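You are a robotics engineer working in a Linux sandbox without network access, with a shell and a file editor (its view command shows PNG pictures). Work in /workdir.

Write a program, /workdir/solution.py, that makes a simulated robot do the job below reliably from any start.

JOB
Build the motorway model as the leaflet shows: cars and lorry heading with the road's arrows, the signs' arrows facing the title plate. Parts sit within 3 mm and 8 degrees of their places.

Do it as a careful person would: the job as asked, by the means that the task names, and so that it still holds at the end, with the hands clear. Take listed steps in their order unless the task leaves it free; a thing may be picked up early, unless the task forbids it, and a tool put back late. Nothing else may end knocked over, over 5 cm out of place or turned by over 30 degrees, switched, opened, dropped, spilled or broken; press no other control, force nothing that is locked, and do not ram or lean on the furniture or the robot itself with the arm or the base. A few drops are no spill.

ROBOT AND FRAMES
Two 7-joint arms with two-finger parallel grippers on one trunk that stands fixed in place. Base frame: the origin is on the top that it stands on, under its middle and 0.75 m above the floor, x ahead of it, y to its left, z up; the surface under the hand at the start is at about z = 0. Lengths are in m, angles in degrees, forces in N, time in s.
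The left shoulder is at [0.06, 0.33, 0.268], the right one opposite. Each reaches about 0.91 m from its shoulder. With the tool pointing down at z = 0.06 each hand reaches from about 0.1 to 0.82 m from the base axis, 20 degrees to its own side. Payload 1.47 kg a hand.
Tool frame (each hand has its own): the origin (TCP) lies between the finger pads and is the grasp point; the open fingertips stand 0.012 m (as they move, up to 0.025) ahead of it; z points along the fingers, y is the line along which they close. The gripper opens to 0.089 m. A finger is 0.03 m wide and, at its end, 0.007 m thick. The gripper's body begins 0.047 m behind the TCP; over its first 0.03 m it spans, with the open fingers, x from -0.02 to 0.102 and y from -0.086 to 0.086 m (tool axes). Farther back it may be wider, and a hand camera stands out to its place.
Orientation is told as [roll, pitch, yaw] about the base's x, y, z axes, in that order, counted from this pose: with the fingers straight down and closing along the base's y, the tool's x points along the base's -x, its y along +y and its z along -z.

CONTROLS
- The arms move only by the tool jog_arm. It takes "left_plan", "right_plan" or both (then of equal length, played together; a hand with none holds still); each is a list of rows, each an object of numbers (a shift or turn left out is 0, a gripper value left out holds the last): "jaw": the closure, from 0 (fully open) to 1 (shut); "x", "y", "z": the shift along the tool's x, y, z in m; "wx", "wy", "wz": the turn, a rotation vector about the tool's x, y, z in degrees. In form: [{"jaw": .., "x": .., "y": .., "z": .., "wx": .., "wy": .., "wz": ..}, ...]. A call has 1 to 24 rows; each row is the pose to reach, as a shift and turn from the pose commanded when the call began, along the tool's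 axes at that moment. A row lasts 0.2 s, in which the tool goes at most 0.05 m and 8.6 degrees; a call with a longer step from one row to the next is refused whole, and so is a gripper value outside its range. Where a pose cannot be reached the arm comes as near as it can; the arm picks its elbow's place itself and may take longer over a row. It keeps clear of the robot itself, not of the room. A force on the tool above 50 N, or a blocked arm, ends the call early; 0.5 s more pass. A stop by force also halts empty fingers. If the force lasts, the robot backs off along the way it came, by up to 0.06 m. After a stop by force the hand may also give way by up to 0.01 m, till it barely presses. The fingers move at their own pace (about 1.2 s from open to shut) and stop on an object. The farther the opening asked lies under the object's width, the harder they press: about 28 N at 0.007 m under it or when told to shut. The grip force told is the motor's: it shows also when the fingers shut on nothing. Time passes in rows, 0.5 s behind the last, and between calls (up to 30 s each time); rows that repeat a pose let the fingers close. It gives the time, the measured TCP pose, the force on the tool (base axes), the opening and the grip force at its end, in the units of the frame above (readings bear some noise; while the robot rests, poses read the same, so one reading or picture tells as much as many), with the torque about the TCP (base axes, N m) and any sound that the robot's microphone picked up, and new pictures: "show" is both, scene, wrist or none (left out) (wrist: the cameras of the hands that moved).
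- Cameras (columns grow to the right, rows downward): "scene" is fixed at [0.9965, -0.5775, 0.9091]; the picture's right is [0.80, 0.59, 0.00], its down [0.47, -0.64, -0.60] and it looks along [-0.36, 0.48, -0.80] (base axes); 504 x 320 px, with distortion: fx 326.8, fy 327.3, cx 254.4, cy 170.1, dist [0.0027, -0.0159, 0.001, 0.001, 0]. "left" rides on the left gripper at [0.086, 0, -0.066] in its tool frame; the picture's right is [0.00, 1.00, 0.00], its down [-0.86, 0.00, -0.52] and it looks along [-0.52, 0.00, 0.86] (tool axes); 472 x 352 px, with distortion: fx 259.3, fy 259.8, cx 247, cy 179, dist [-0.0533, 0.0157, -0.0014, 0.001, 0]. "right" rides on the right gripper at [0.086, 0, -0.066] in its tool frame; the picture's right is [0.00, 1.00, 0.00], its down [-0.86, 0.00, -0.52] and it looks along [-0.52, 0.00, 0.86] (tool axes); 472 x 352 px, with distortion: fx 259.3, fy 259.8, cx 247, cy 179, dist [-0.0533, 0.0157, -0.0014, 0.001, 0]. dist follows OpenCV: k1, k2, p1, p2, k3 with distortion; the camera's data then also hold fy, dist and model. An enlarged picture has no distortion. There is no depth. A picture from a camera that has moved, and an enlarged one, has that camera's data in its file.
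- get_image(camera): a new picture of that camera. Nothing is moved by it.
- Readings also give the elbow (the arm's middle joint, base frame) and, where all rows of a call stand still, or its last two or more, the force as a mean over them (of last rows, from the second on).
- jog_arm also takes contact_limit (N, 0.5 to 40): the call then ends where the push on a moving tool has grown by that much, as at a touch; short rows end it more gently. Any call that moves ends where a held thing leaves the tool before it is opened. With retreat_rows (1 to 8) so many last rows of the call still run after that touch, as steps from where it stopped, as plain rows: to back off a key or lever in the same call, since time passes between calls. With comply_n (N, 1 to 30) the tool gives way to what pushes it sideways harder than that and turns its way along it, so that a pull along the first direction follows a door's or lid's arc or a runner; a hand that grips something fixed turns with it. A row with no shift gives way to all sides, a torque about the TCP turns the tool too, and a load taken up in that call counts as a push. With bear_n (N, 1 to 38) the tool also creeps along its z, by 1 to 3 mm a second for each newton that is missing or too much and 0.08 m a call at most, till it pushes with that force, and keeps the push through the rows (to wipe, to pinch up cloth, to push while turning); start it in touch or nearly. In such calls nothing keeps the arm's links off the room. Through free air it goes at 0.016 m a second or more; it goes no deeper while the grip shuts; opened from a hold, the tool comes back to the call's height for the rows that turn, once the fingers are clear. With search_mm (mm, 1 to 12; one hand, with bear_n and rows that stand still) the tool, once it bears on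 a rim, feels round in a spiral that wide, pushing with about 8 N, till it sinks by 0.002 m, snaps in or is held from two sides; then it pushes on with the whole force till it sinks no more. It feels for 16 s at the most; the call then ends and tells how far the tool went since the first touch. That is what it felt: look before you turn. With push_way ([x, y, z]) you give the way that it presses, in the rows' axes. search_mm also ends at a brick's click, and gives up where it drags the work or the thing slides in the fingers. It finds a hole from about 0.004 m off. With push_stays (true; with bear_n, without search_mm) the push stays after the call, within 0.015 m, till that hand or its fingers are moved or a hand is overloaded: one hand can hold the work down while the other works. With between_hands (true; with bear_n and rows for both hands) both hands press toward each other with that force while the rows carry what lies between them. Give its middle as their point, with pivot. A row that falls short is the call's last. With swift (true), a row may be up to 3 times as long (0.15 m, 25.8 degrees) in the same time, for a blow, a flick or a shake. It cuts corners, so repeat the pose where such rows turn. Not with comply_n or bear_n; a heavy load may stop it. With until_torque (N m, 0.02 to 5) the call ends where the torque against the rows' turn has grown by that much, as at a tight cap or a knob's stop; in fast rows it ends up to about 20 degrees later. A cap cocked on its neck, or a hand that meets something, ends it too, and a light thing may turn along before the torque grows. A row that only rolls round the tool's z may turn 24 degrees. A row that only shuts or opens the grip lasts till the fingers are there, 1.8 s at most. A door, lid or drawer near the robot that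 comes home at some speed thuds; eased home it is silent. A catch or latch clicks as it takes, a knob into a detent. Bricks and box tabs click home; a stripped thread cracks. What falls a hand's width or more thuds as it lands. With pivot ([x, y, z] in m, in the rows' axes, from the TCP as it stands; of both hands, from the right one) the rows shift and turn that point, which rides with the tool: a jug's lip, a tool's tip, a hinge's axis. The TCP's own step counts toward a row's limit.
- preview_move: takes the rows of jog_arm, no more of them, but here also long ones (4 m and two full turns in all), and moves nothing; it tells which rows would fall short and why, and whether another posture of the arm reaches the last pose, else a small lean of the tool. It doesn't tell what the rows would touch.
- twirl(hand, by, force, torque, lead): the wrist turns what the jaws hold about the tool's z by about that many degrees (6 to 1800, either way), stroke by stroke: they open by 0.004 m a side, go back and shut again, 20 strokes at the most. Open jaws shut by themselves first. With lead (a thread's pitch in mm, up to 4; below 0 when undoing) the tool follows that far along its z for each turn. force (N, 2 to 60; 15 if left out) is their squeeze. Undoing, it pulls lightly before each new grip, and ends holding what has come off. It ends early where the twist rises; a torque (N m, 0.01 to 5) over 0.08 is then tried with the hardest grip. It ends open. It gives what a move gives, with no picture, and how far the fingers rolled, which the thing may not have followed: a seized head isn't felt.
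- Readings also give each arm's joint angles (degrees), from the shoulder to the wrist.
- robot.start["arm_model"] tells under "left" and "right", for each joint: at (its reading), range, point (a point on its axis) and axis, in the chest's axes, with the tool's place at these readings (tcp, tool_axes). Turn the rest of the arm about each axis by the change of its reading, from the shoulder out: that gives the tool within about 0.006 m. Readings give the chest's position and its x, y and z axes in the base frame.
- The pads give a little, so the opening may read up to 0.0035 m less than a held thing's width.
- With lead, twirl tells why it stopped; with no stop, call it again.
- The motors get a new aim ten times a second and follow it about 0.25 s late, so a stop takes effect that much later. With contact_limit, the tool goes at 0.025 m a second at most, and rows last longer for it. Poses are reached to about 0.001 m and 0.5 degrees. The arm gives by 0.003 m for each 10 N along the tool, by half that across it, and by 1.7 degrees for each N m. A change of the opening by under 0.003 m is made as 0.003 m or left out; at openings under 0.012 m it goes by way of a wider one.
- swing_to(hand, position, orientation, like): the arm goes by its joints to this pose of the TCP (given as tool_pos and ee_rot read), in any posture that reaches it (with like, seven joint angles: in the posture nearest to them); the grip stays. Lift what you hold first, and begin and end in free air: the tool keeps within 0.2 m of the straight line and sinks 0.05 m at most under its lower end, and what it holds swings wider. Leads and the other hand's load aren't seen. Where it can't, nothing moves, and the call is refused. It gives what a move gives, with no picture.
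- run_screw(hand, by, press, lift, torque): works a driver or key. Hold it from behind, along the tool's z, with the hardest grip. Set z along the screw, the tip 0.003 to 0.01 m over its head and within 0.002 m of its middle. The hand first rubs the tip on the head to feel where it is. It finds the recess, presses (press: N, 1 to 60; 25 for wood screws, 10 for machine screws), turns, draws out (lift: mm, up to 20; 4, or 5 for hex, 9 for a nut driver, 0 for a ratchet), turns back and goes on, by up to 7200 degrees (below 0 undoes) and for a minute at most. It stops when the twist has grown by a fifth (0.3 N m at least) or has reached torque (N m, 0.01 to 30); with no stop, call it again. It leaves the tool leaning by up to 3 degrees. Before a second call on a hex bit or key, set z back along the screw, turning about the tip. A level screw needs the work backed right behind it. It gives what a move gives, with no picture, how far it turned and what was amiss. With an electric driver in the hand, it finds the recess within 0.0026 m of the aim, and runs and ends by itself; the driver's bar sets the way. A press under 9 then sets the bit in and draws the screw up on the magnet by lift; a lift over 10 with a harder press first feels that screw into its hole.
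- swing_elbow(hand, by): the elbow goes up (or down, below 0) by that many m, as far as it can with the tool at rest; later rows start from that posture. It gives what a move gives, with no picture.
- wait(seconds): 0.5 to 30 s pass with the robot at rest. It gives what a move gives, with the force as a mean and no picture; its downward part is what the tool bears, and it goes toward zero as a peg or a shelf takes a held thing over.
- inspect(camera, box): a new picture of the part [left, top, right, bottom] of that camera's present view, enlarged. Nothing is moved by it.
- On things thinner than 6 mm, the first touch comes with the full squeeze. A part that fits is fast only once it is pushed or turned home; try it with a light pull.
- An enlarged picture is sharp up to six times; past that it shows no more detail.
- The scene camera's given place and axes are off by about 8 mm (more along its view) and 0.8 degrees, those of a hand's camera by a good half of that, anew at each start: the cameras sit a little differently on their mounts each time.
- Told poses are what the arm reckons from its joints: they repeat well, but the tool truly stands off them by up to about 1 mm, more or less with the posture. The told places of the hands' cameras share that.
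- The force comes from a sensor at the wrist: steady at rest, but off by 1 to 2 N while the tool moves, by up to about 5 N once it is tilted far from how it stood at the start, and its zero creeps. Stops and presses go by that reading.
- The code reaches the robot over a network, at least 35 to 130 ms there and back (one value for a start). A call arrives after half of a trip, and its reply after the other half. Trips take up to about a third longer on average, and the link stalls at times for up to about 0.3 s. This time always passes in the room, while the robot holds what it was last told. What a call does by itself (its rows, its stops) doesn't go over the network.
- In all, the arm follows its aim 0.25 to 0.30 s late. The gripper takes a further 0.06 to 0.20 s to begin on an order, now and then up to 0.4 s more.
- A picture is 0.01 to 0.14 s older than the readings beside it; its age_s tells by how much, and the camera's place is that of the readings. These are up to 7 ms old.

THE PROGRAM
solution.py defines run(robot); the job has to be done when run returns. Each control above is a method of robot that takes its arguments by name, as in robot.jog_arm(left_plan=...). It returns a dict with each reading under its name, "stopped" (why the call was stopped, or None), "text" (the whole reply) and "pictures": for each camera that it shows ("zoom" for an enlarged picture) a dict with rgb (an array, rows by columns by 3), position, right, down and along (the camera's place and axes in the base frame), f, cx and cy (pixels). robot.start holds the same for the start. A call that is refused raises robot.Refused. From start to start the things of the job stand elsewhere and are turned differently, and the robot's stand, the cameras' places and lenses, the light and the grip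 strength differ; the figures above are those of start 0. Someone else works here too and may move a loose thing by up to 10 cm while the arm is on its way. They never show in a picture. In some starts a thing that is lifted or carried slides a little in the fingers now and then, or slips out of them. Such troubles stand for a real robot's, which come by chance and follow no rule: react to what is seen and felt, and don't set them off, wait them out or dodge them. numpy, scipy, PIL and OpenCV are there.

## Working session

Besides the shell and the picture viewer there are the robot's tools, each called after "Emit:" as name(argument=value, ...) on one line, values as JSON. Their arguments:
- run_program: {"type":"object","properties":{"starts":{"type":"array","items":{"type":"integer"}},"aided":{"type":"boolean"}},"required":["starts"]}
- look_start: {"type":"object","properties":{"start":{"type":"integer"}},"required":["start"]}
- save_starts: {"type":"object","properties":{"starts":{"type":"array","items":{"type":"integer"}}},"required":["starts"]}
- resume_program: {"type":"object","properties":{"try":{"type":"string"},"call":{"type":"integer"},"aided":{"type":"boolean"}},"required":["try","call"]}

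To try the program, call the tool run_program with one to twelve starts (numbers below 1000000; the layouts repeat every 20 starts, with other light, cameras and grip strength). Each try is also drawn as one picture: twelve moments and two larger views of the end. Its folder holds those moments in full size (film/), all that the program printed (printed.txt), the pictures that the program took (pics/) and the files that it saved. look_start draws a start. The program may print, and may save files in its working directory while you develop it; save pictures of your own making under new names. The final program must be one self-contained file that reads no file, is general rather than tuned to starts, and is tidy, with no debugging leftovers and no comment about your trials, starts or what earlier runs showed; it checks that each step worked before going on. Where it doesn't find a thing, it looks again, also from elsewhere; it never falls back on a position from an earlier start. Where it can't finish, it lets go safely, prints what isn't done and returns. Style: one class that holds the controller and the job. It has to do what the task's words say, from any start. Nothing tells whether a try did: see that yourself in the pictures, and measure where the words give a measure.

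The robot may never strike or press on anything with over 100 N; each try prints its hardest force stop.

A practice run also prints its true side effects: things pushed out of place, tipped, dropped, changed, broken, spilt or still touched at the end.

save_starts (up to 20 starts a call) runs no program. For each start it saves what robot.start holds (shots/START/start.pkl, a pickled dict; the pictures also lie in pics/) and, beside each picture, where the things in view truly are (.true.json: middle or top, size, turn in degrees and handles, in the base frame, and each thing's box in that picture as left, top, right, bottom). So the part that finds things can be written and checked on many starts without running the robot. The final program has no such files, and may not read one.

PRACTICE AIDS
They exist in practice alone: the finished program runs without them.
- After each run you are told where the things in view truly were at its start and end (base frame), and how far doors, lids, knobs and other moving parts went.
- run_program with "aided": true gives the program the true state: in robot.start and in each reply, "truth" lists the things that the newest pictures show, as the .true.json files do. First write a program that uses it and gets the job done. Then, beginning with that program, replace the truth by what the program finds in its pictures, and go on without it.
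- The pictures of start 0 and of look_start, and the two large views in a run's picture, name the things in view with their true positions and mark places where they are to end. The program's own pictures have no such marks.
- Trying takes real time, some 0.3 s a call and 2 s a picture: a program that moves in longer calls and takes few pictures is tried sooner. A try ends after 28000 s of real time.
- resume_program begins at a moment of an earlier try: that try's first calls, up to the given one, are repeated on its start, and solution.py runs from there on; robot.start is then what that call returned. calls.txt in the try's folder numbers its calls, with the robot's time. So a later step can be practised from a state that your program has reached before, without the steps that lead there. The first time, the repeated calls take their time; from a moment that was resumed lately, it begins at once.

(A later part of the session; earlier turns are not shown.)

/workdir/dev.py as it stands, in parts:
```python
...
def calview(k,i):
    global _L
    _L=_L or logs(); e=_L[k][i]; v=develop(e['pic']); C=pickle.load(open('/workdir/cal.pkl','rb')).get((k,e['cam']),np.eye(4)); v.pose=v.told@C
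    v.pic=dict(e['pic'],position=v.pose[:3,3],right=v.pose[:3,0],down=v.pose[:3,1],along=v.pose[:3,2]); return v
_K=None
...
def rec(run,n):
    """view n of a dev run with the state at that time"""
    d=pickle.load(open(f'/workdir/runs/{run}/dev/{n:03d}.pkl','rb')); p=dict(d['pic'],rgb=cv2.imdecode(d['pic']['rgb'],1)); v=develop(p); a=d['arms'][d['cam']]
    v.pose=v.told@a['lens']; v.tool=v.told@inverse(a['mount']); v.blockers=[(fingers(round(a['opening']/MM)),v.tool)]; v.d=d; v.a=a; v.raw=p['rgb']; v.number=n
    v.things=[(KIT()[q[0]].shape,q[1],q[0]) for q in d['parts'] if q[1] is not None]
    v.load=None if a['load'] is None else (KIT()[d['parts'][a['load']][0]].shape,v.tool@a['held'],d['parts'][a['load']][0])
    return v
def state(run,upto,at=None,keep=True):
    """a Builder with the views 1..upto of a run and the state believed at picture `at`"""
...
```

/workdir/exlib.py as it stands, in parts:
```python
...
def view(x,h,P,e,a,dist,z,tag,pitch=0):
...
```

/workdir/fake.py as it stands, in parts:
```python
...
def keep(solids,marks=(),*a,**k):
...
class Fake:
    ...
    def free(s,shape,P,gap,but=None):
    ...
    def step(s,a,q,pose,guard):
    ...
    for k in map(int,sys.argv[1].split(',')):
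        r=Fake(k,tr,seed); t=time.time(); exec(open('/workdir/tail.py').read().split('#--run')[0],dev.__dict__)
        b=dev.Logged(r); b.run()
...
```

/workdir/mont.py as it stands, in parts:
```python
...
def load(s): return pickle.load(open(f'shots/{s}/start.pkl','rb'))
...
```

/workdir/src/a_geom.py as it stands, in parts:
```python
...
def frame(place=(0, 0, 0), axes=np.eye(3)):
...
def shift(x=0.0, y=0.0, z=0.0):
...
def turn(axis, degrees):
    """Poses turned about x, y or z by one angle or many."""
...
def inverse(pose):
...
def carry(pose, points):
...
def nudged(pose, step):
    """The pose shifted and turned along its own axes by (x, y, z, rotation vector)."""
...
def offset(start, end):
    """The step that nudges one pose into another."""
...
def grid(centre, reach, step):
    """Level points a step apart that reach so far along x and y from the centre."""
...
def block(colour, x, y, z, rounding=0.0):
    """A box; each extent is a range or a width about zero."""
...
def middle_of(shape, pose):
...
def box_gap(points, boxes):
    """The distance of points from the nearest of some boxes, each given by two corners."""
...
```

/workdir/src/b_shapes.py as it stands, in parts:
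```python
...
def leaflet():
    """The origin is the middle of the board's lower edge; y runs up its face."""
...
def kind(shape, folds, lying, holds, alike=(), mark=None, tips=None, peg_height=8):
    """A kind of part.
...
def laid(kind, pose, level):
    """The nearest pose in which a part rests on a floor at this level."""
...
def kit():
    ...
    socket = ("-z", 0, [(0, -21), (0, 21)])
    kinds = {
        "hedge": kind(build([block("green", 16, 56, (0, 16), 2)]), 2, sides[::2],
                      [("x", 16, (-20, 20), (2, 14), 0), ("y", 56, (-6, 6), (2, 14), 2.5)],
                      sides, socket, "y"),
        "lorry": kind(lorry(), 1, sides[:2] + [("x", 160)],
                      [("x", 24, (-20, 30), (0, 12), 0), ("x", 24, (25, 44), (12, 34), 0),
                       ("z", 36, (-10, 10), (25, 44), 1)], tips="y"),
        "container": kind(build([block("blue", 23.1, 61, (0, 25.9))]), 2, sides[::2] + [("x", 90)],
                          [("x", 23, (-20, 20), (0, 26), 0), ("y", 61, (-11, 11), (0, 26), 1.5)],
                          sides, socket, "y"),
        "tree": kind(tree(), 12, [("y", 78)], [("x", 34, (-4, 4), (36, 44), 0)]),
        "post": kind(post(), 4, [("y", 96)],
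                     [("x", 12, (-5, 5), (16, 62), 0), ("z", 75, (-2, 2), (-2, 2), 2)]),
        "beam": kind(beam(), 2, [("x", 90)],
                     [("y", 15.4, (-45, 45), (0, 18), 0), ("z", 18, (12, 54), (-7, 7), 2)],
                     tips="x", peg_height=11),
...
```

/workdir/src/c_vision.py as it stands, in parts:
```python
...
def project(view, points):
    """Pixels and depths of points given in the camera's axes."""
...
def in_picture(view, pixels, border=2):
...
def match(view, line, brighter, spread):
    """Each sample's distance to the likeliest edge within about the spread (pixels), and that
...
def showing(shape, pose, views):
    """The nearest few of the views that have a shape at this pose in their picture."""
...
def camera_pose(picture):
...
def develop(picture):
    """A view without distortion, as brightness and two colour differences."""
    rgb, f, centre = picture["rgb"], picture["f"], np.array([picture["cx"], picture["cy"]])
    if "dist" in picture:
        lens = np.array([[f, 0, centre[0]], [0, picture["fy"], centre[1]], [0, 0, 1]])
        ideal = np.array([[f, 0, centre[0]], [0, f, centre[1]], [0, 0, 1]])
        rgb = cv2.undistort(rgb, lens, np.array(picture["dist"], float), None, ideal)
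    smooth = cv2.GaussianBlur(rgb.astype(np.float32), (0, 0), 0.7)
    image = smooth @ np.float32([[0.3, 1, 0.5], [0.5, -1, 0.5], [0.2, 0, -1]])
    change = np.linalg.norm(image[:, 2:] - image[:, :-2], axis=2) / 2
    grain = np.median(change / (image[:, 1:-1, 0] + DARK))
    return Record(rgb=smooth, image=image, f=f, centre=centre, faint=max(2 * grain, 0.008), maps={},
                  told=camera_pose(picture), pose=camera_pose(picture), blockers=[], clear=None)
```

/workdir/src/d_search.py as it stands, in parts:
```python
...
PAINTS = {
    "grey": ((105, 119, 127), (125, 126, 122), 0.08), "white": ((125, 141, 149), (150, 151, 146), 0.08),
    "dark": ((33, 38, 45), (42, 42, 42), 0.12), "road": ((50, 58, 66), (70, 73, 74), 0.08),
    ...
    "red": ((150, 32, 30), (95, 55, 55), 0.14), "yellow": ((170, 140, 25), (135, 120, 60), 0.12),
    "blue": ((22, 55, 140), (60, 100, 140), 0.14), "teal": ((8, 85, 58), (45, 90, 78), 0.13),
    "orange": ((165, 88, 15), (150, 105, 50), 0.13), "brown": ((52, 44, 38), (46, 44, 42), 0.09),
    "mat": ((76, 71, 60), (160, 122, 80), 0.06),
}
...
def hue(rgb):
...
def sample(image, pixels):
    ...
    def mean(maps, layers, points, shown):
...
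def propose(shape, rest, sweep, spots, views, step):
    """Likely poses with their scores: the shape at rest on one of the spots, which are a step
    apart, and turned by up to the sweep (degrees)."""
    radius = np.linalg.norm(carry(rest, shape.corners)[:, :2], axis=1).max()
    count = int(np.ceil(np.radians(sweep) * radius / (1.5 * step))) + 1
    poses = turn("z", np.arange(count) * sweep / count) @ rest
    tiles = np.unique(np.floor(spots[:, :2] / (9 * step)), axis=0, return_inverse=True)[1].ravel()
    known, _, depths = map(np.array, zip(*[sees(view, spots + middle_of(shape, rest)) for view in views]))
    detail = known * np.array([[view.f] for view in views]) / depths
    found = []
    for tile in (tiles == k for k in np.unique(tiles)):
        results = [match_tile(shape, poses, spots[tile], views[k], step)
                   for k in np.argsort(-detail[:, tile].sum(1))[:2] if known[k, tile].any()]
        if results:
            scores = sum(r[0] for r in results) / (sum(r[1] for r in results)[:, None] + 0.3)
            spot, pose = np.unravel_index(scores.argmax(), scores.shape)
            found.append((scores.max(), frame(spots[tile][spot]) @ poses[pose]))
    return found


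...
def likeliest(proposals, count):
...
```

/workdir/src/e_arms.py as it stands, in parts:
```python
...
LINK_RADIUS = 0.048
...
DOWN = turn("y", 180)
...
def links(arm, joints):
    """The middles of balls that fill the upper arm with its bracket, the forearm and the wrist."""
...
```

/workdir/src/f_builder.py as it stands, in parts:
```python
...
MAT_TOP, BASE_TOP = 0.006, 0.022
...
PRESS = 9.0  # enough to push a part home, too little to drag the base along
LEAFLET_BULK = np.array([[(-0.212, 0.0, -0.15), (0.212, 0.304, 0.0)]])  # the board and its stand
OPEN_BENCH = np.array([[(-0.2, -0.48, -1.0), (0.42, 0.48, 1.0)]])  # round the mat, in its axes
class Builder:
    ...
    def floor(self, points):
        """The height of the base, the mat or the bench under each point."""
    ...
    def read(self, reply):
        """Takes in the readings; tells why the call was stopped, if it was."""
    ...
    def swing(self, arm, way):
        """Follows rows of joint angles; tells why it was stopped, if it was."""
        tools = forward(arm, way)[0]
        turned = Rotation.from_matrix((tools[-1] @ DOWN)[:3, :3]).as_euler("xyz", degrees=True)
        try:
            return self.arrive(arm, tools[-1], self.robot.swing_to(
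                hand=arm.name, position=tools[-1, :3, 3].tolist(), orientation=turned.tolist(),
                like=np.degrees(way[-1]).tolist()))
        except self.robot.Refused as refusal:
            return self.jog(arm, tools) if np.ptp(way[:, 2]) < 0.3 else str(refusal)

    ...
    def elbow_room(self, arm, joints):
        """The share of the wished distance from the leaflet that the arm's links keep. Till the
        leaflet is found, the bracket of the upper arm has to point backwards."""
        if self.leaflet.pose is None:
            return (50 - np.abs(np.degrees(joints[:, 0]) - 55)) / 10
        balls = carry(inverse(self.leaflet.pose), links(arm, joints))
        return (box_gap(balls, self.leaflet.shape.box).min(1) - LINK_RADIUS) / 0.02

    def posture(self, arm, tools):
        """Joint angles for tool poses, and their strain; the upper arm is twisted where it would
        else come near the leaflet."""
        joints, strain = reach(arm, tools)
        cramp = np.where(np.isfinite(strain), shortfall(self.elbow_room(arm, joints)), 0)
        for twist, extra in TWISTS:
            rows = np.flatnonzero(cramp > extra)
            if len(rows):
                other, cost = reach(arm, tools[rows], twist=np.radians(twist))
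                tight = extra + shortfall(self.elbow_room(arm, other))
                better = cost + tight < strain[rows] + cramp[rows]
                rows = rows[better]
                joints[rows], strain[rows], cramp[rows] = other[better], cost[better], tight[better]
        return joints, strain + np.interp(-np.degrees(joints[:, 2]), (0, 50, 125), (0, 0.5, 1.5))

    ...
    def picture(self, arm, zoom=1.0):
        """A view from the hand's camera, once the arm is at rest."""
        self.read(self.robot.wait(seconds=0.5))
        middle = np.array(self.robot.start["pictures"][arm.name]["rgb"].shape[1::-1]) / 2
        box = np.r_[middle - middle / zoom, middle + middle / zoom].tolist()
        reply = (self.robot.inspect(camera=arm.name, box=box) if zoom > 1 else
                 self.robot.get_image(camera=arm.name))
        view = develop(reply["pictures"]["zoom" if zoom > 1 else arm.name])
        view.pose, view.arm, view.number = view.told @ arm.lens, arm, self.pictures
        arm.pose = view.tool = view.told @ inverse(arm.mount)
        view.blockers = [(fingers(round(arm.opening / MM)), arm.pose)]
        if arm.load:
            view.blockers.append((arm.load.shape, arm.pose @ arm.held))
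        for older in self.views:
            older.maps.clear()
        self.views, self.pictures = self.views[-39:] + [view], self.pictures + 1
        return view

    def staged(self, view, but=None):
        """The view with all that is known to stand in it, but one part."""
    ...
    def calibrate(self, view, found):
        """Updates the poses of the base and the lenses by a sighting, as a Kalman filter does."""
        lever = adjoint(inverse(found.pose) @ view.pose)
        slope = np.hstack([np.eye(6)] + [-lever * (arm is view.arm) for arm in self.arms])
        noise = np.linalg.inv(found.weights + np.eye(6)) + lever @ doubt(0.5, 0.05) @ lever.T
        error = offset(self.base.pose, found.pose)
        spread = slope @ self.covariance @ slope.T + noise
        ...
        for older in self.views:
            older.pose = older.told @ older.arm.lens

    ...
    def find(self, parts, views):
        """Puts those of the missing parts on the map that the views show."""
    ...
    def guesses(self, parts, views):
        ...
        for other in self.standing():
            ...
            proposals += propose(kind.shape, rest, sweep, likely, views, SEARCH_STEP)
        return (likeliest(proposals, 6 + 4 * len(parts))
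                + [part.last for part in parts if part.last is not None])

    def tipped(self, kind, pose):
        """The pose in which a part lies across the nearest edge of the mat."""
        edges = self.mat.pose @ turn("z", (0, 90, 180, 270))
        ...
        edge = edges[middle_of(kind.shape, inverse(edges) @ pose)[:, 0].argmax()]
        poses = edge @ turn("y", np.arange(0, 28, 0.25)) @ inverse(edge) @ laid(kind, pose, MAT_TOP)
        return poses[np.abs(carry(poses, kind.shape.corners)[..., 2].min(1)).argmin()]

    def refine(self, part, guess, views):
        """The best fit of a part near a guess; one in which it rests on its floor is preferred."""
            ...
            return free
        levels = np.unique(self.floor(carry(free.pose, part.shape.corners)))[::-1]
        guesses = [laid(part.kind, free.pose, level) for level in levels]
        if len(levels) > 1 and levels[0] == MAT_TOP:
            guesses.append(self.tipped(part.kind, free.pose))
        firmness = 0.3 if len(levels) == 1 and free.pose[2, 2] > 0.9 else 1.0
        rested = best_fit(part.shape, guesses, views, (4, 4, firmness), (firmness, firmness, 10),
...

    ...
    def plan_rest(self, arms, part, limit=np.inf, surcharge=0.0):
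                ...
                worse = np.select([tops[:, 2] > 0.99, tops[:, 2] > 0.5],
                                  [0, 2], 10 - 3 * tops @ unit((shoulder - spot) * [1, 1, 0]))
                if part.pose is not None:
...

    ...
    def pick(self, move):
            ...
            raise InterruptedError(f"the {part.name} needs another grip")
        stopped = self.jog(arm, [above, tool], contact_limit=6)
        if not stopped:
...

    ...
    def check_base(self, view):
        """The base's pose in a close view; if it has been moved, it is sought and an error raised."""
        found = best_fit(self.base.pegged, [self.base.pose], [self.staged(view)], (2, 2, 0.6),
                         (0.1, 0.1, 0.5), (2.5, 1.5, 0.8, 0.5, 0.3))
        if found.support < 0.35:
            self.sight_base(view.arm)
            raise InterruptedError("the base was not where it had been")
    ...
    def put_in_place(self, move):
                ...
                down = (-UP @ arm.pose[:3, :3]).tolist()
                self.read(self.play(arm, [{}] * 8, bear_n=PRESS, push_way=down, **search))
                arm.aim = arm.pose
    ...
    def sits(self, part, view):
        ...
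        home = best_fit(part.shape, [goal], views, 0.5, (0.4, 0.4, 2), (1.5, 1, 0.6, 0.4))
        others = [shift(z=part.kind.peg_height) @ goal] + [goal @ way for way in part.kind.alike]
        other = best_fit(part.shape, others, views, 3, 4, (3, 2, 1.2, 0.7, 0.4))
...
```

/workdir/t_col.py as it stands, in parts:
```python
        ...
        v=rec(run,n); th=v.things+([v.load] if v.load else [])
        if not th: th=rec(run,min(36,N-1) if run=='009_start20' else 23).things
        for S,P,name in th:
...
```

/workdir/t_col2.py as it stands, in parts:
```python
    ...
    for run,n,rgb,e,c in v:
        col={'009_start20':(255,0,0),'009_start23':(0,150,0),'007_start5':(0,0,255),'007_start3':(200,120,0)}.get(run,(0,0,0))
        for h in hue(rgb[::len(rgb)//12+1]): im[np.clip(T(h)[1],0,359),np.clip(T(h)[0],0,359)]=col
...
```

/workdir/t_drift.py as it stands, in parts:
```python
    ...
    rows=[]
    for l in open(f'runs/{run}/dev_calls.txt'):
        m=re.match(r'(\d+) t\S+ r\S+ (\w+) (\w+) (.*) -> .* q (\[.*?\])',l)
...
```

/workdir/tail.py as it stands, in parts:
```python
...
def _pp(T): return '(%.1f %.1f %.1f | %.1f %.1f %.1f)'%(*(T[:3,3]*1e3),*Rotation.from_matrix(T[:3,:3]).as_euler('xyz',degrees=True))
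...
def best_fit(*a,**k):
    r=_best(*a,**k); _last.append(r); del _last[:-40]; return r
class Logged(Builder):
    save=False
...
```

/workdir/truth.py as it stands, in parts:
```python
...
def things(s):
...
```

View /workdir/v/a.png

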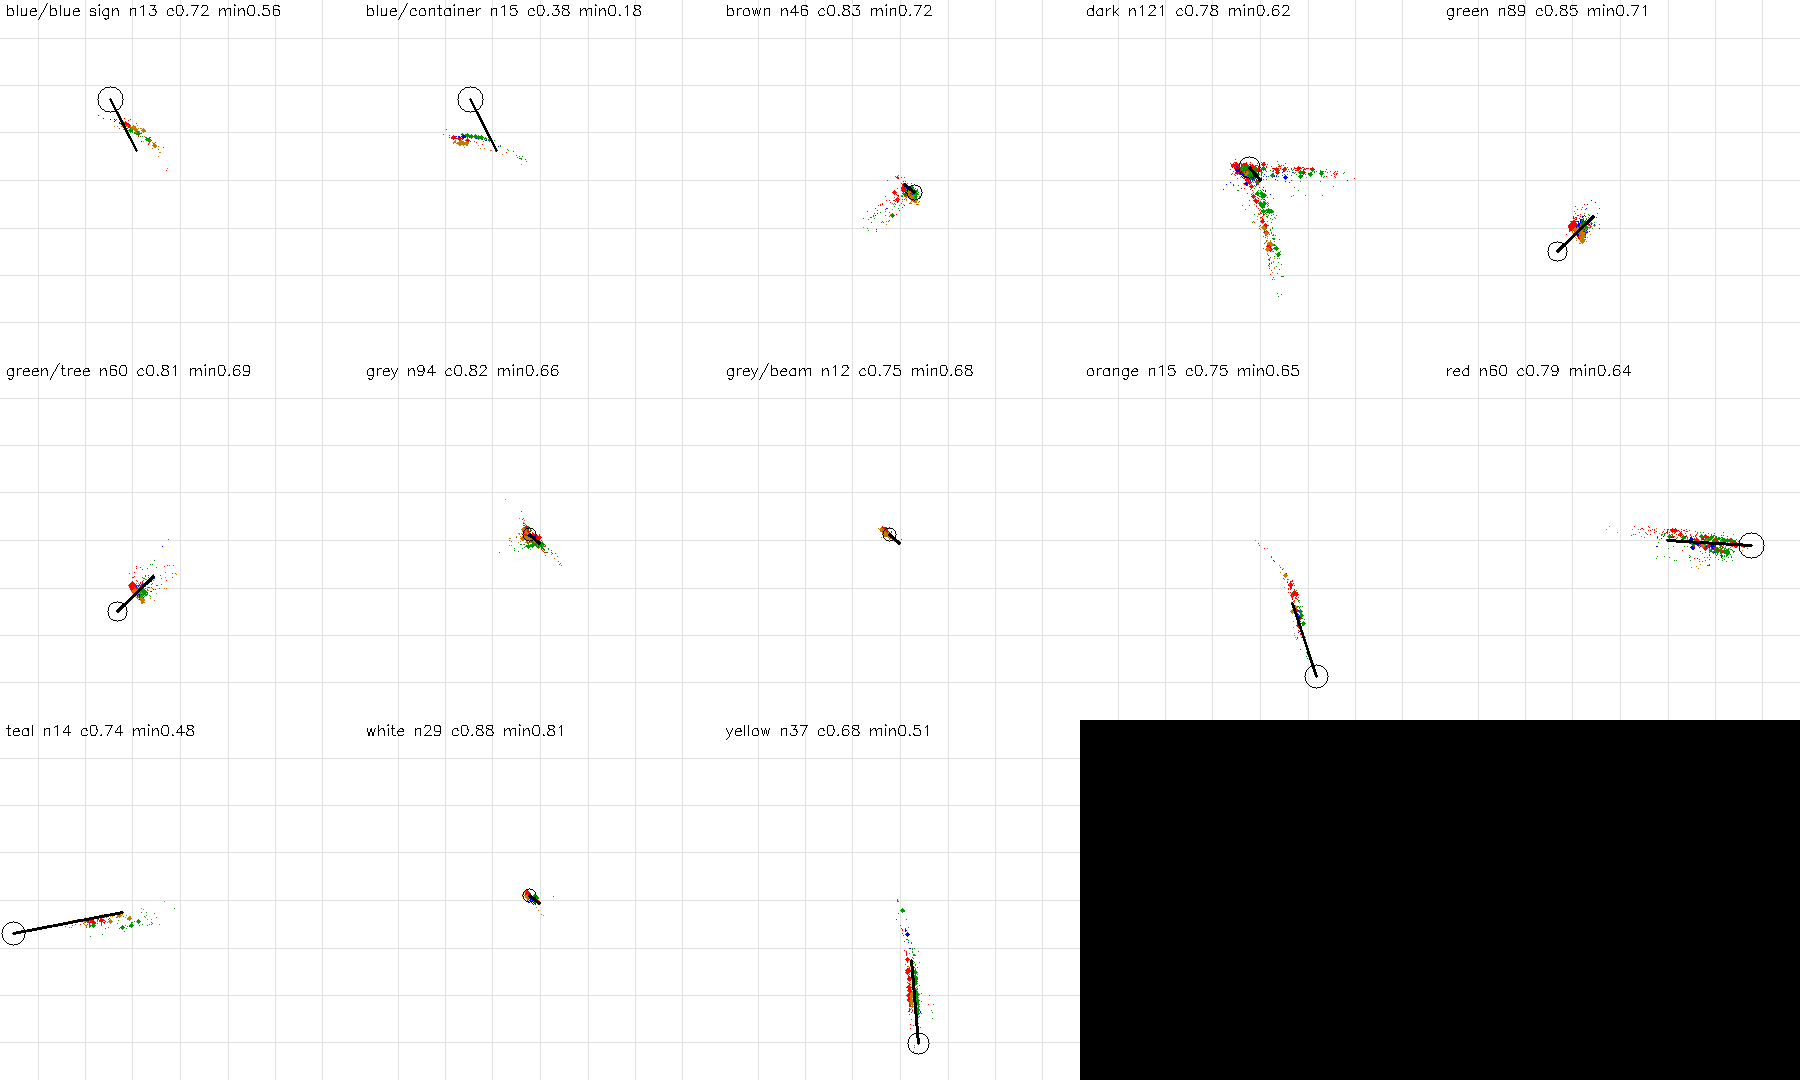

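```bash
cd /workdir; cat > t1.py <<'E'
from dev import *
from mont import load
from truth import things
for k in range(20):
    s=load(k); B=[t for t in things(k) if t['name']=='base'][0]; P=shift(*B['centre'][:2],.022)@turn('z',B['yaw']); out=''
    pts=np.array([(x*sg,y,0) for sg in(1,-1) for x in (.025,.04,.06,.075) for y in np.arange(-.08,.08,.01)])
    for h in ('left','right','scene'):
        v=develop(s['pictures'][h]); px,_=project(v,carry(inverse(v.pose)@P,pts)); ok=in_picture(v,px,5)
        if ok.sum()>20:
            rgb=np.moveaxis(sample(np.moveaxis(v.rgb,-1,0),px[ok]),0,-1); out+=' %s %s %s'%(h,np.round(np.median(rgb,0)),np.round(np.median(hue(rgb),0),2))
    print(k,out)
E
python3 t1.py
```

```text
0  left [37. 43. 50.] [-0.14  0.11] right [59. 65. 72.] [-0.09  0.09] scene [48. 56. 60.] [-0.13  0.1 ]
1  left [43. 50. 56.] [-0.14  0.1 ] right [62. 65. 69.] [-0.03  0.05] scene [36. 45. 51.] [-0.18  0.11]
2  left [44. 51. 57.] [-0.13  0.1 ] right [68. 72. 73.] [-0.05  0.02] scene [44. 51. 56.] [-0.12  0.09]
3  left [34. 41. 47.] [-0.16  0.11] right [56. 67. 76.] [-0.16  0.11] scene [41. 51. 50.] [-0.16  0.06]
4  left [37. 42. 47.] [-0.1  0.1] right [48. 51. 56.] [-0.06  0.07] scene [38. 44. 47.] [-0.13  0.09]
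5  left [43. 50. 54.] [-0.12  0.07] right [47. 53. 57.] [-0.1   0.06] scene [54. 61. 67.] [-0.12  0.08]
6  left [63. 68. 74.] [-0.06  0.08] right [74. 80. 89.] [-0.07  0.08] scene [85. 90. 89.] [-0.03  0.03]
7  left [48. 55. 61.] [-0.11  0.1 ] right [72. 75. 81.] [-0.04  0.06] scene [52. 58. 65.] [-0.1  0.1]
8  left [28. 31. 36.] [-0.09  0.11] right [70. 75. 83.] [-0.07  0.09] scene [46. 54. 57.] [-0.14  0.11]
9  left [40. 47. 55.] [-0.15  0.12] right [63. 70. 74.] [-0.09  0.05] scene [55. 68. 74.] [-0.18  0.11]
10  left [54. 61. 68.] [-0.11  0.1 ] right [49. 53. 60.] [-0.06  0.09] scene [45. 50. 54.] [-0.1   0.05]
11  left [51. 56. 61.] [-0.08  0.08] right [55. 67. 77.] [-0.16  0.12] scene [51. 62. 70.] [-0.17  0.12]
12  left [54. 63. 67.] [-0.13  0.05] right [59. 69. 79.] [-0.13  0.12] scene [62. 76. 75.] [-0.13  0.11]
13  left [56. 61. 67.] [-0.07  0.08] right [57. 63. 70.] [-0.09  0.09] scene [51. 58. 63.] [-0.11  0.07]
14  left [54. 61. 66.] [-0.1   0.08] right [52. 57. 63.] [-0.09  0.08] scene [65. 74. 76.] [-0.11  0.08]
15  left [36. 42. 46.] [-0.12  0.08] right [52. 56. 59.] [-0.06  0.04] scene [51. 59. 55.] [-0.09  0.05]
16  left [48. 57. 65.] [-0.14  0.11] right [81. 90. 98.] [-0.09  0.07] scene [44. 52. 59.] [-0.14  0.12]
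17  left [38. 45. 53.] [-0.14  0.13] right [55. 63. 70.] [-0.11  0.08] scene [41. 49. 57.] [-0.16  0.13]
18  left [42. 49. 55.] [-0.13  0.11] right [69. 77. 83.] [-0.1   0.07] scene [72. 84. 88.] [-0.12  0.08]
19  left [60. 67. 69.] [-0.1   0.03] right [53. 60. 64.] [-0.11  0.06] scene [56. 69. 66.] [-0.15  0.05]
```

```bash
cd /workdir; cat > t1.py <<'E'
from dev import *
import re
E={}
rows=[]
for run in ('009_start20','009_start23','007_start5','007_start3'):
    st={}
    for l in open(f'runs/{run}/dev_calls.txt'):
        m=re.match(r'(\d+) t\S+ r\S+ (\w+) (left|right) (\{.*\}) -> (\[.*?\]) (\[.*?\]) F .* q (\[.*?\]) *(STOP)?',l)
        if not m: continue
        n,name,h,a,p,r,q,stop=m.groups(); a=eval(a); P=frame(eval(p),Rotation.from_euler('xyz',eval(r),degrees=True).as_matrix())@DOWN
        s=st.setdefault(h,Record(aim=None,k=0,prev=None,src=''))
        if name=='swing_to' and not stop: s.aim=frame(a['position'],Rotation.from_euler('xyz',a['orientation'],degrees=True).as_matrix())@DOWN; s.k=0; s.alt=P
        elif name=='jog_arm' and 'bear_n' not in a and not stop:
            L=a['last']; step=np.array([L.get(k,0) for k in('x','y','z','wx','wy','wz')])*np.repeat([1,np.pi/180],3)
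            if s.aim is not None and 'x' in L:
                s.aim=nudged(s.aim,step); s.alt=nudged(s.alt,step); s.k+=1
                rows.append((s.k,(P-s.aim)[:3,3]*1e3,np.degrees(offset(s.aim,P)[3:]),(P-s.alt)[:3,3]*1e3,(P-nudged(s.prev,step))[:3,3]*1e3,np.linalg.norm(step[:3])*1e3,'contact_limit' in a))
        elif name=='wait':
            if s.aim is not None: rows.append((-1-min(s.k,1),(P-s.aim)[:3,3]*1e3,np.degrees(offset(s.aim,P)[3:]),(P-s.alt)[:3,3]*1e3,(P-s.prev)[:3,3]*1e3,0,False))
        else: s.aim=None
        s.prev=P
rms=lambda x:np.sqrt(np.mean(np.clip(x,-2.5,2.5)**2,0))
for k in (-1,-2,1,2,3,4):
    R=[r for r in rows if r[0]==k]
    if R: print(k,len(R),'pure',rms([r[1] for r in R]),'rot',rms([r[2] for r in R]),'from measured swing end',rms([r[3] for r in R]),'rebased',rms([r[4] for r in R]))
for nm,R in (('short',[r for r in rows if r[0]>0 and r[5]<15 and not r[6]]),('long',[r for r in rows if r[0]>0 and r[5]>15 and not r[6]]),('limit',[r for r in rows if r[0]>0 and r[6]])): print(nm,len(R),rms([r[1] for r in R]),rms([r[2] for r in R]))
E
python3 t1.py
```

```text
-1 258 pure [0.563 0.658 0.336] rot [0.116 0.112 0.118] from measured swing end [0.358 0.436 0.269] rebased [0.358 0.436 0.269]
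-2 121 pure [0.446 0.443 0.513] rot [0.131 0.134 0.149] from measured swing end [0.484 0.541 0.491] rebased [0.354 0.276 0.393]
1 91 pure [0.577 0.499 0.609] rot [0.124 0.146 0.152] from measured swing end [0.547 0.574 0.524] rebased [0.541 0.573 0.525]
2 84 pure [0.459 0.457 0.534] rot [0.127 0.133 0.142] from measured swing end [0.524 0.556 0.593] rebased [0.425 0.41  0.487]
3 54 pure [0.46  0.489 0.873] rot [0.134 0.114 0.122] from measured swing end [0.524 0.535 0.874] rebased [0.501 0.431 0.904]
4 8 pure [0.31  0.567 0.697] rot [0.144 0.145 0.16 ] from measured swing end [0.611 0.533 0.753] rebased [0.463 0.414 0.96 ]
short 49 [0.442 0.497 0.627] [0.124 0.128 0.139]
long 143 [0.523 0.485 0.576] [0.128 0.133 0.141]
limit 50 [0.508 0.478 0.861] [0.131 0.142 0.149]
```

```bash
cd /workdir; awk '($1>=94 && $1<=99)||($1>=136&&$1<=141)||($1>=380&&$1<=389)' runs/009_start23/dev_calls.txt | sed 's/STOP stopped.*//; s/ q \[.*//' | cut -c1-300; awk '($1>=213 && $1<=218)' runs/009_start20/dev_calls.txt | sed 's/STOP stopped.*//; s/ q \[.*//' | cut -c1-300; grep -h TEXT runs/009*/dev_calls.txt | cut -c1-120 | sed 's/[-0-9.]\+/N/g' | sort | uniq -c | sort -rn | head -20
```

```text
94 t170.4 r503+2.1 jog_arm left {'rows': 1, 'last': {'x': 0.0004, 'y': 0.0012, 'z': 0.009, 'wx': 0.0073, 'wy': -0.1019, 'wz': -0.1028}} -> [0.407, -0.0005, 0.0624] [-0.2, 0.0, 180.0] F [0.0, -0.4, -0.4] M [0.06, 0.0, 0.0] w 0.016 28.0
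95 t172.1 r505+3.3 jog_arm left {'contact_limit': 5, 'rows': 9, 'last': {'x': -0.0001, 'y': 0.0, 'z': 0.013, 'wx': -0.0398, 'wy': -0.0349, 'wz': -0.0316}} -> [0.4066, -0.0004, 0.0576] [-0.2, -0.1, 180.0] F [-0.5, 0.2, 0.5] M [0.03, -0.02, 0.0] w 0.016 27.6
96 t174.3 r508+7.2 jog_arm left {'bear_n': 9.0, 'push_way': [0.002, 0.003, 1.0], 'rows': 8, 'last': {}} -> [0.407, -0.001, 0.0513] [-0.1, -0.1, 180.0] F [-2.6, 1.4, 8.2] M [0.12, 0.12, 0.02] w 0.016 27.9
97 t175.7 r515+3.3 jog_arm left {'rows': 1, 'last': {'jaw': 0.6966}} -> [0.4069, -0.0009, 0.0512] [-0.2, -0.1, 180.0] F [0.0, -0.4, -0.3] M [0.06, 0.0, 0.0] w 0.0272 0.0
98 t176.7 r519+1.8 jog_arm left {'rows': 2, 'last': {'x': -0.0001, 'y': 0.0, 'z': -0.0638, 'wx': 0.1, 'wy': 0.0, 'wz': -0.0}} -> [0.4066, -0.0004, 0.1111] [-0.1, 0.0, 180.0] F [-0.4, -0.3, -0.2] M [0.05, -0.05, 0.0] w 0.0272 0.0
99 t177.8 r520+0.8 wait left {'seconds': 0.5} -> [0.4068, -0.0006, 0.1109] [-0.2, -0.1, 180.0] F [-0.4, -0.3, -0.3] M [0.05, -0.06, 0.0] w 0.0272 0.0
136 t224.1 r631+2.6 jog_arm left {'rows': 1, 'last': {'x': 0.0004, 'y': 0.0004, 'z': 0.0087, 'wx': 0.158, 'wy': 0.3376, 'wz': -0.2577}} -> [0.6063, -0.0007, 0.0635] [-0.1, 0.4, -179.7] F [0.6, 0.2, -0.2] M [-0.03, 0.05, 0.0] w 0.016 27.7
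137 t226.0 r633+6.6 jog_arm left {'contact_limit': 5, 'rows': 9, 'last': {'x': -0.0004, 'y': 0.0001, 'z': 0.0134, 'wx': 0.0202, 'wy': -0.0095, 'wz': -0.0327}} -> [0.605, -0.0006, 0.0576] [-0.2, 0.3, -179.7] F [-0.6, 0.3, -0.1] M [0.07, 0.03, -0.01] w 0.016 27.7
138 t228.2 r640+7.7 jog_arm left {'bear_n': 9.0, 'push_way': [-0.005, 0.003, 1.0], 'rows': 8, 'last': {}} -> [0.6057, -0.0012, 0.051] [-0.1, 0.4, -179.7] F [0.1, 0.1, 1.5] M [-0.06, -0.01, 0.0] w 0.016 28.1
139 t229.4 r647+2.3 jog_arm left {'rows': 1, 'last': {'jaw': 0.6966}} -> [0.6054, -0.0012, 0.0501] [-0.1, 0.4, -179.7] F [0.0, 0.0, 0.0] M [0.0, -0.01, 0.0] w 0.0272 0.0
140 t230.4 r650+1.6 jog_arm left {'rows': 2, 'last': {'x': -0.0003, 'y': -0.0, 'z': -0.0632, 'wx': -0.0, 'wy': 0.0, 'wz': -0.0}} -> [0.604, -0.0013, 0.1127] [-0.1, 0.4, -179.7] F [-0.4, -0.2, -0.6] M [0.03, -0.04, -0.01] w 0.0272 0.0
141 t231.4 r651+1.4 wait left {'seconds': 0.5} -> [0.6045, -0.0014, 0.1131] [-0.1, 0.4, -179.7] F [-0.3, 0.2, 0.1] M [-0.03, -0.06, -0.01] w 0.0272 0.2
380 t564.6 r1667+2.8 swing_to left {'hand': 'left', 'position': [0.542, 0.033, 0.138], 'orientation': [0.0, 0.0, 3.508], 'like': [31.692, 23.445, 0.0, 101.279, -0.004, 55.277, -144.821]} -> [0.5417, 0.0312, 0.1384] [-0.1, 0.0, 3.6] F [-0.5, -0.3, -0.4] M [0.03, -0.07, -0.01] w 0.018 27.9
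381 t566.0 r1670+2.1 jog_arm left {'rows': 4, 'last': {'x': -0.0001, 'y': 0.0005, 'z': 0.0682, 'wx': -0.035, 'wy': 0.0, 'wz': 0.0322}} -> [0.5431, 0.0323, 0.071] [0.0, -0.1, 3.6] F [-0.1, -0.1, 0.0] M [-0.01, -0.02, 0.0] w 0.018 27.9
382 t567.0 r1672+1.4 wait left {'seconds': 0.5} -> [0.5419, 0.0329, 0.0696] [0.0, 0.0, 3.6] F [-0.1, -0.2, 0.0] M [0.03, -0.02, 0.0] w 0.018 28.0
383 r1673+8.2 get_image left picture 83
384 extra s
385 t568.4 r1683+1.8 jog_arm left {'rows': 1, 'last': {'x': 0.0006, 'y': 0.0007, 'z': 0.0092, 'wx': 0.2044, 'wy': 0.1547, 'wz': -0.1437}} -> [0.5414, 0.0331, 0.061] [0.0, 0.0, 3.6] F [-0.3, 0.0, 0.4] M [-0.01, -0.05, 0.0] w 0.018 27.9
386 t570.8 r1685+4.0 jog_arm left {'contact_limit': 5, 'rows': 9, 'last': {'x': -0.0001, 'y': 0.0, 'z': 0.013, 'wx': 0.0715, 'wy': 0.0419, 'wz': -0.0294}} -> [0.5419, 0.0331, 0.05] [0.0, 0.1, 3.6] F [-0.5, 0.6, 3.3] M [-0.02, 0.1, -0.01] w 0.018 27.8
387 t571.8 r1689+2.9 jog_arm left {'rows': 1, 'last': {'jaw': 0.6742}} -> [0.542, 0.0335, 0.0475] [0.0, 0.1, 3.6] F [-0.5, 1.7, 0.1] M [0.02, -0.04, 0.0] w 0.0288 0.1
388 t572.8 r1692+1.8 jog_arm left {'rows': 2, 'last': {'x': -0.0001, 'y': 0.0004, 'z': -0.0634, 'wx': -0.0, 'wy': -0.0, 'wz': 0.0}} -> [0.5415, 0.0342, 0.1106] [0.0, 0.1, 3.5] F [-0.1, -0.1, 0.0] M [0.02, -0.01, 0.0] w 0.0292 0.1
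389 t573.9 r1693+0.9 wait left {'seconds': 0.5} -> [0.5422, 0.0342, 0.111] [0.0, 0.1, 3.6] F [-0.1, 0.3, 0.1] M [-0.05, -0.02, 0.01] w 0.0292 0.1
213 t317.9 r882+3.0 jog_arm left {'rows': 1, 'last': {'x': 0.0011, 'y': 0.0006, 'z': 0.0094, 'wx': 0.15, 'wy': -0.5107, 'wz': 0.1028}} -> [0.4685, -0.0644, 0.0608] [-0.2, -0.4, 179.2] F [0.0, 0.1, 0.2] M [-0.01, 0.0, -0.01] w 0.018 28.1
214 t319.7 r885+6.4 jog_arm left {'contact_limit': 5, 'rows': 9, 'last': {'x': 0.0001, 'y': 0.0001, 'z': 0.0131, 'wx': -0.0423, 'wy': -0.051, 'wz': -0.0102}} -> [0.4683, -0.0641, 0.0564] [-0.3, -0.5, 179.2] F [-0.3, 0.6, 0.5] M [0.0, 0.03, 0.0] w 0.018 28.3
215 t322.0 r891+9.2 jog_arm left {'bear_n': 9.0, 'push_way': [0.009, 0.005, 1.0], 'rows': 8, 'last': {}} -> [0.469, -0.0648, 0.0508] [-0.2, -0.4, 179.2] F [-0.1, 0.5, 0.3] M [-0.07, -0.02, 0.0] w 0.018 28.4
216 t323.2 r900+2.1 jog_arm left {'rows': 1, 'last': {'jaw': 0.6742}} -> [0.469, -0.0648, 0.0507] [-0.2, -0.4, 179.2] F [0.0, 0.3, 0.2] M [-0.04, 0.0, 0.0] w 0.0293 0.1
217 t324.2 r902+1.5 jog_arm left {'rows': 2, 'last': {'x': 0.0, 'y': 0.0, 'z': -0.0661, 'wx': -0.0, 'wy': 0.0, 'wz': 0.0}} -> [0.469, -0.0649, 0.1172] [-0.2, -0.4, 179.1] F [0.0, 0.3, -0.2] M [-0.03, 0.01, -0.01] w 0.0293 0.2
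218 t325.3 r904+1.3 wait left {'seconds': 0.5} -> [0.4688, -0.0646, 0.1169] [-0.2, -0.4, 179.1] F [-0.1, -0.3, 0.2] M [0.03, -0.03, 0.0] w 0.0293 0.0
    101      TEXT hardest press of base, trunk or arm so far: N N | stops so far: N
     42      TEXT stopped in row N (left hand): the force on the tool changed by as much as was asked; the commanded pose now li
     13      TEXT the left tool went since the first touch: [N, N, N]
      6      TEXT the left tool went since the first touch: [N, N, N] | stopped in row N (left hand): it sank a
      1      TEXT the right forearm leant on something, up to N N | hardest press of base, trunk or arm so far: N N | stops 
      1      TEXT the left tool went since the first touch: [N, N, N] | stopped in row N (left hand): it sank and
      1      TEXT stopped in row N (left hand): the force on the tool changed by as much as was asked; the commanded pose now l
```

```bash
cd /workdir; rm -rf old2; cp -r src old2; python3 - <<'E'
import re
def sub(f,a,b,n=1):
    t=open(f).read(); assert t.count(a)>=1,(f,a); open(f,'w').write(t.replace(a,b))
F='src/f_builder.py'; D='src/d_search.py'; B='src/b_shapes.py'; C='src/c_vision.py'
# poses of views from the readings
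sub(F,"""        view.pose, view.arm, view.number = view.told @ arm.lens, arm, self.pictures
        arm.pose = view.tool = view.told @ inverse(arm.mount)
""","""        view.arm, view.tool, view.number = arm, arm.pose, self.pictures
        view.pose = arm.pose @ arm.mount @ arm.lens
""")
sub(F,"older.pose = older.told @ older.arm.lens","older.pose = older.tool @ older.arm.mount @ older.arm.lens")
sub(C,"told=camera_pose(picture), pose=camera_pose(picture), blockers=[], clear=None)","pose=camera_pose(picture), blockers=[], clear=None)")
# paints
sub(D,'''"grey": ((105, 119, 127), (125, 126, 122), 0.08), "white": ((125, 141, 149), (150, 151, 146), 0.08),''',
 '''"grey": ((99, 118, 131), (125, 126, 122), 0.08), "white": ((122, 141, 153), (150, 151, 146), 0.08),''')
sub(D,'''"blue": ((22, 55, 140), (60, 100, 140), 0.14), "teal": ((8, 85, 58), (45, 90, 78), 0.13),''',
 '''"blue": ((22, 58, 122), (70, 100, 145), 0.14), "teal": ((8, 85, 58), (52, 90, 74), 0.13),''')
sub(D,'''    "mat": ((76''','''    "azure": ((15, 70, 112), (54, 100, 144), 0.14), "mat": ((76''')
sub(B,'block("blue", 23.1','block("azure", 23.1')
# wall
sub(F,'''        """The share of the wished distance from the leaflet that the arm's links keep. Till the
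        leaflet is found, the bracket of the upper arm has to point backwards."""
        if self.leaflet.pose is None:
            return (50 - np.abs(np.degrees(joints[:, 0]) - 55)) / 10
        balls = carry(inverse(self.leaflet.pose), links(arm, joints))
        return (box_gap(balls, self.leaflet.shape.box).min(1) - LINK_RADIUS) / 0.02
''','''        """The share of the wished distance from the wall and the leaflet that the arm's links keep.
        Till the leaflet is found, the bracket of the upper arm has to point backwards."""
        balls = links(arm, joints)
        to_wall = balls[..., 0].min(1) - LINK_RADIUS - (self.mat.pose[0, 3] - BENCH_DEPTH)
        if self.leaflet.pose is None:
            return np.minimum(to_wall / 0.05, (50 - np.abs(np.degrees(joints[:, 0]) - 55)) / 10)
        to_board = box_gap(carry(inverse(self.leaflet.pose), balls), self.leaflet.shape.box).min(1)
        return np.minimum(to_wall / 0.05, (to_board - LINK_RADIUS) / 0.02)
''')
sub(F,"LEAFLET_BULK = ","BENCH_DEPTH = 0.7  # how far back from the middle of the mat there is room for the elbows\nLEAFLET_BULK = ")
sub(F,'''the upper arm is twisted where it would
        else come near the leaflet."""''','''the upper arm is twisted where it would
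        else be cramped."""''')
# proposals
sub(D,'''            spot, pose = np.unravel_index(scores.argmax(), scores.shape)
            found.append((scores.max(), frame(spots[tile][spot]) @ poses[pose]))
''','''            for sector in np.array_split(np.arange(count), min(count, max(sweep // 90, 1))):
                pose = sector[scores[:, sector].max(0).argmax()]
                spot = scores[:, pose].argmax()
                found.append((scores[spot, pose], frame(spots[tile][spot]) @ poses[pose]))
''')
sub(F,"likeliest(proposals, 6 + 4 * len(parts))","likeliest(proposals, 10 + 6 * len(parts))")
sub(F,'''        levels = np.unique(self.floor(carry(free.pose, part.shape.corners)))[::-1]
        guesses = [laid(part.kind, free.pose, level) for level in levels]
        if len(levels) > 1 and levels[0] == MAT_TOP:
            guesses.append(self.tipped(part.kind, free.pose))
''','''        ground = carry(free.pose, part.shape.corners)[:, None] + grid(0, 0.004, 0.004)
        levels = np.unique(self.floor(ground))[::-1]
        guesses = [laid(part.kind, free.pose, level) for level in levels]
        if len(levels) > 1 and levels[0] == MAT_TOP and free.score > 0.22:
            guesses += self.tipped(part.kind, free.pose)
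''')
sub(F,'''        """The pose in which a part lies across the nearest edge of the mat."""''','''        """Poses near a given one in which a part lies across the nearest edge of the mat."""''')
sub(F,'''        poses = edge @ turn("y", np.arange(0, 28, 0.25)) @ inverse(edge) @ laid(kind, pose, MAT_TOP)
        return poses[np.abs(carry(poses, kind.shape.corners)[..., 2].min(1)).argmin()]
''','''        tips = edge @ turn("y", np.arange(0, 28, 0.25)) @ inverse(edge)
        flat, about = laid(kind, pose, MAT_TOP), frame(middle_of(kind.shape, pose))
        poses = []
        for inward, angle in ((0, 0), (0.003, 0), (0, 7), (0, -7)):
            ways = tips @ frame(-inward * edge[:3, 0]) @ about @ turn("z", angle) @ inverse(about) @ flat
            poses.append(ways[np.abs(carry(ways, kind.shape.corners)[..., 2].min(1)).argmin()])
        return poses
''')
# staging
sub(F,"[0, 2], 10 - 3 * tops","[0, 2], 14 - 3 * tops")
# sits
sub(F,"others = [shift(z=part.kind.peg_height) @ goal] + [goal @ way for way in part.kind.alike]",'others = [shift(z=part.kind.peg_height) @ goal, *(goal @ turn("z", (0, 180)))]')
# base
sub(F,'''        found = best_fit(self.base.pegged, [self.base.pose], [self.staged(view)], (2, 2, 0.6),
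                         (0.1, 0.1, 0.5), (2.5, 1.5, 0.8, 0.5, 0.3))
        if found.support < 0.35:
''','''        shape, views, spreads = self.base.pegged, [self.staged(view)], (2.5, 1.5, 0.8, 0.5, 0.3)
        found = best_fit(shape, [self.base.pose], views, (2, 2, 0.6), (0.1, 0.1, 0.5), spreads)
        if found.support < 0.75:
            guesses = [found.pose, *(self.base.pose @ frame(grid(0, 0.01, 0.01)))]
            found = best_fit(shape, guesses, views, (10, 10, 0.6), (0.1, 0.1, 3), (7, 4, *spreads))
        if found.support < 0.55:
''')
sub(F,"[{}] * 8, bear_n","[{}] * 10, bear_n")
t=open('dev.py').read()
t=t.replace("v.pose=v.told@a['lens']; v.tool=v.told@inverse(a['mount']);","v.tool=a['pose']; v.told=v.tool@a['mount']; v.pose=v.told@a['lens'];").replace("v.pose=v.told@C","v.told=v.pose; v.pose=v.told@C")
open('dev.py','w').write(t)
E
cat > t1.py <<'E'
from dev import *
exec(open('/workdir/tail.py').read().split('#--run')[0].replace('class Logged(Builder)','class Logged(Builder)'))
run=sys.argv[1]
b=state(run,21,keep=False); b.__class__=Logged; 
for v in b.views: v.tool=v.told@inverse(v.arm.mount)
b.find(b.parts,b.views[1:])
for p in b.parts:
    if p.pose is not None:
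        f=b.refine(p,p.pose,[b.staged(v,p) for v in showing(p.shape,p.pose,b.views)]); print(p.name,'%.2f'%f.score,_pp(f.pose))
E
(OMP_NUM_THREADS=1 python3 t1.py 009_start20 > o1.txt 2>&1 & OMP_NUM_THREADS=1 python3 t1.py 009_start23 > o2.txt 2>&1; wait); cat o1.txt o2.txt
```

```text
 find 20 views 101s: hedge 438,329,9/0, hedge 383,234,4/0, hedge 304,237,-11/0, white car 610,180,-168/0, yellow car 587,327,29/0, red car 705,67,94/90, lorry 459,512,43/0, container 709,288,38/90, tree 513,334,3/0, tree 624,242,2/0, tree 625,566,-76/77, post 540,-290,22/0, post 546,-510,69/0, beam 396,-329,94/0, blue sign 523,-410,-171/0, green sign 456,-362,12/0, orange sign 457,-176,59/0, lamp 596,-389,-11/0, lamp 596,-314,150/0
hedge 0.65 (438.5 329.9 6.2 | 0.0 -0.0 9.9)
hedge 0.62 (384.0 234.1 6.2 | 0.0 -0.0 4.5)
hedge 0.59 (304.0 237.4 0.1 | -0.0 -0.0 -11.9)
white car 0.53 (610.9 181.0 6.0 | -0.1 -0.1 -168.4)
yellow car 0.43 (587.8 327.8 6.3 | -0.0 0.0 30.1)
red car 0.55 (697.1 66.5 8.9 | 91.5 -89.8 96.0)
lorry 0.58 (459.2 512.1 0.4 | -0.2 0.0 43.8)
container 0.52 (722.3 285.1 12.1 | -112.9 89.5 52.5)
tree 0.59 (513.7 334.5 6.0 | 0.1 0.0 10.0)
tree 0.55 (624.1 242.4 6.1 | 0.0 -0.0 2.7)
tree 0.46 (619.1 593.6 10.3 | 0.3 77.0 -76.1)
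post 0.61 (540.3 -290.6 6.2 | -0.0 -0.1 22.2)
post 0.49 (546.5 -510.3 0.0 | -0.0 0.0 69.1)
beam 0.58 (396.5 -329.8 6.4 | 0.7 0.1 94.7)
blue sign 0.53 (523.2 -409.9 6.4 | -0.2 0.0 -171.5)
green sign 0.61 (456.2 -363.0 6.3 | -0.0 -0.1 12.8)
orange sign 0.51 (458.3 -177.3 6.3 | 0.1 0.0 58.4)
lamp 0.68 (596.9 -389.3 6.1 | 0.0 -0.1 -11.3)
lamp 0.57 (596.7 -314.7 6.5 | -0.0 0.1 151.0)
 find 20 views 101s: hedge 439,358,64/0, hedge 364,253,81/0, hedge 443,242,49/0, white car 602,452,80/18, yellow car 579,360,-97/0, red car 494,367,172/0, lorry 280,369,16/0, container 678,377,70/1, tree 517,245,7/0, tree 532,433,4/0, tree 667,157,-7/0, post 586,-492,62/0, post 506,-492,80/95, beam 360,-368,40/3, blue sign 497,-323,13/0, green sign 493,-376,89/0, orange sign 650,-188,57/0, lamp 598,-315,150/0, lamp 597,-390,-11/0
hedge 0.79 (439.6 358.2 6.6 | 0.0 -0.0 64.7)
hedge 0.75 (364.6 253.1 6.4 | -0.1 -0.1 81.7)
hedge 0.74 (443.3 242.1 6.6 | 0.0 -0.0 49.2)
white car 0.61 (602.8 449.8 3.4 | -2.7 19.6 79.9)
yellow car 0.51 (579.2 360.4 6.2 | -0.1 0.1 -97.5)
red car 0.55 (494.0 367.6 6.3 | 0.0 -0.1 173.0)
lorry 0.60 (280.3 369.2 0.4 | 0.1 0.0 16.0)
container 0.61 (678.1 377.3 6.3 | 1.1 0.6 70.3)
tree 0.61 (517.2 245.5 5.7 | -0.2 -0.0 9.1)
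tree 0.59 (532.1 433.7 5.3 | -0.3 0.1 4.6)
tree 0.55 (667.4 157.8 6.3 | 0.9 -0.4 -8.8)
post 0.59 (586.5 -492.0 0.3 | 0.0 -0.0 62.8)
post 0.60 (511.1 -455.0 13.0 | 176.7 84.2 80.3)
beam 0.67 (361.1 -367.9 6.3 | -1.7 -2.6 40.5)
blue sign 0.64 (497.3 -323.5 6.3 | 0.2 -0.0 13.4)
green sign 0.59 (493.5 -376.1 6.6 | -0.0 0.0 89.1)
orange sign 0.58 (650.0 -188.6 6.2 | 0.1 0.1 57.2)
lamp 0.66 (598.2 -315.6 6.3 | -0.1 0.0 150.8)
lamp 0.59 (598.0 -390.8 6.2 | 0.2 -0.1 -11.8)
```

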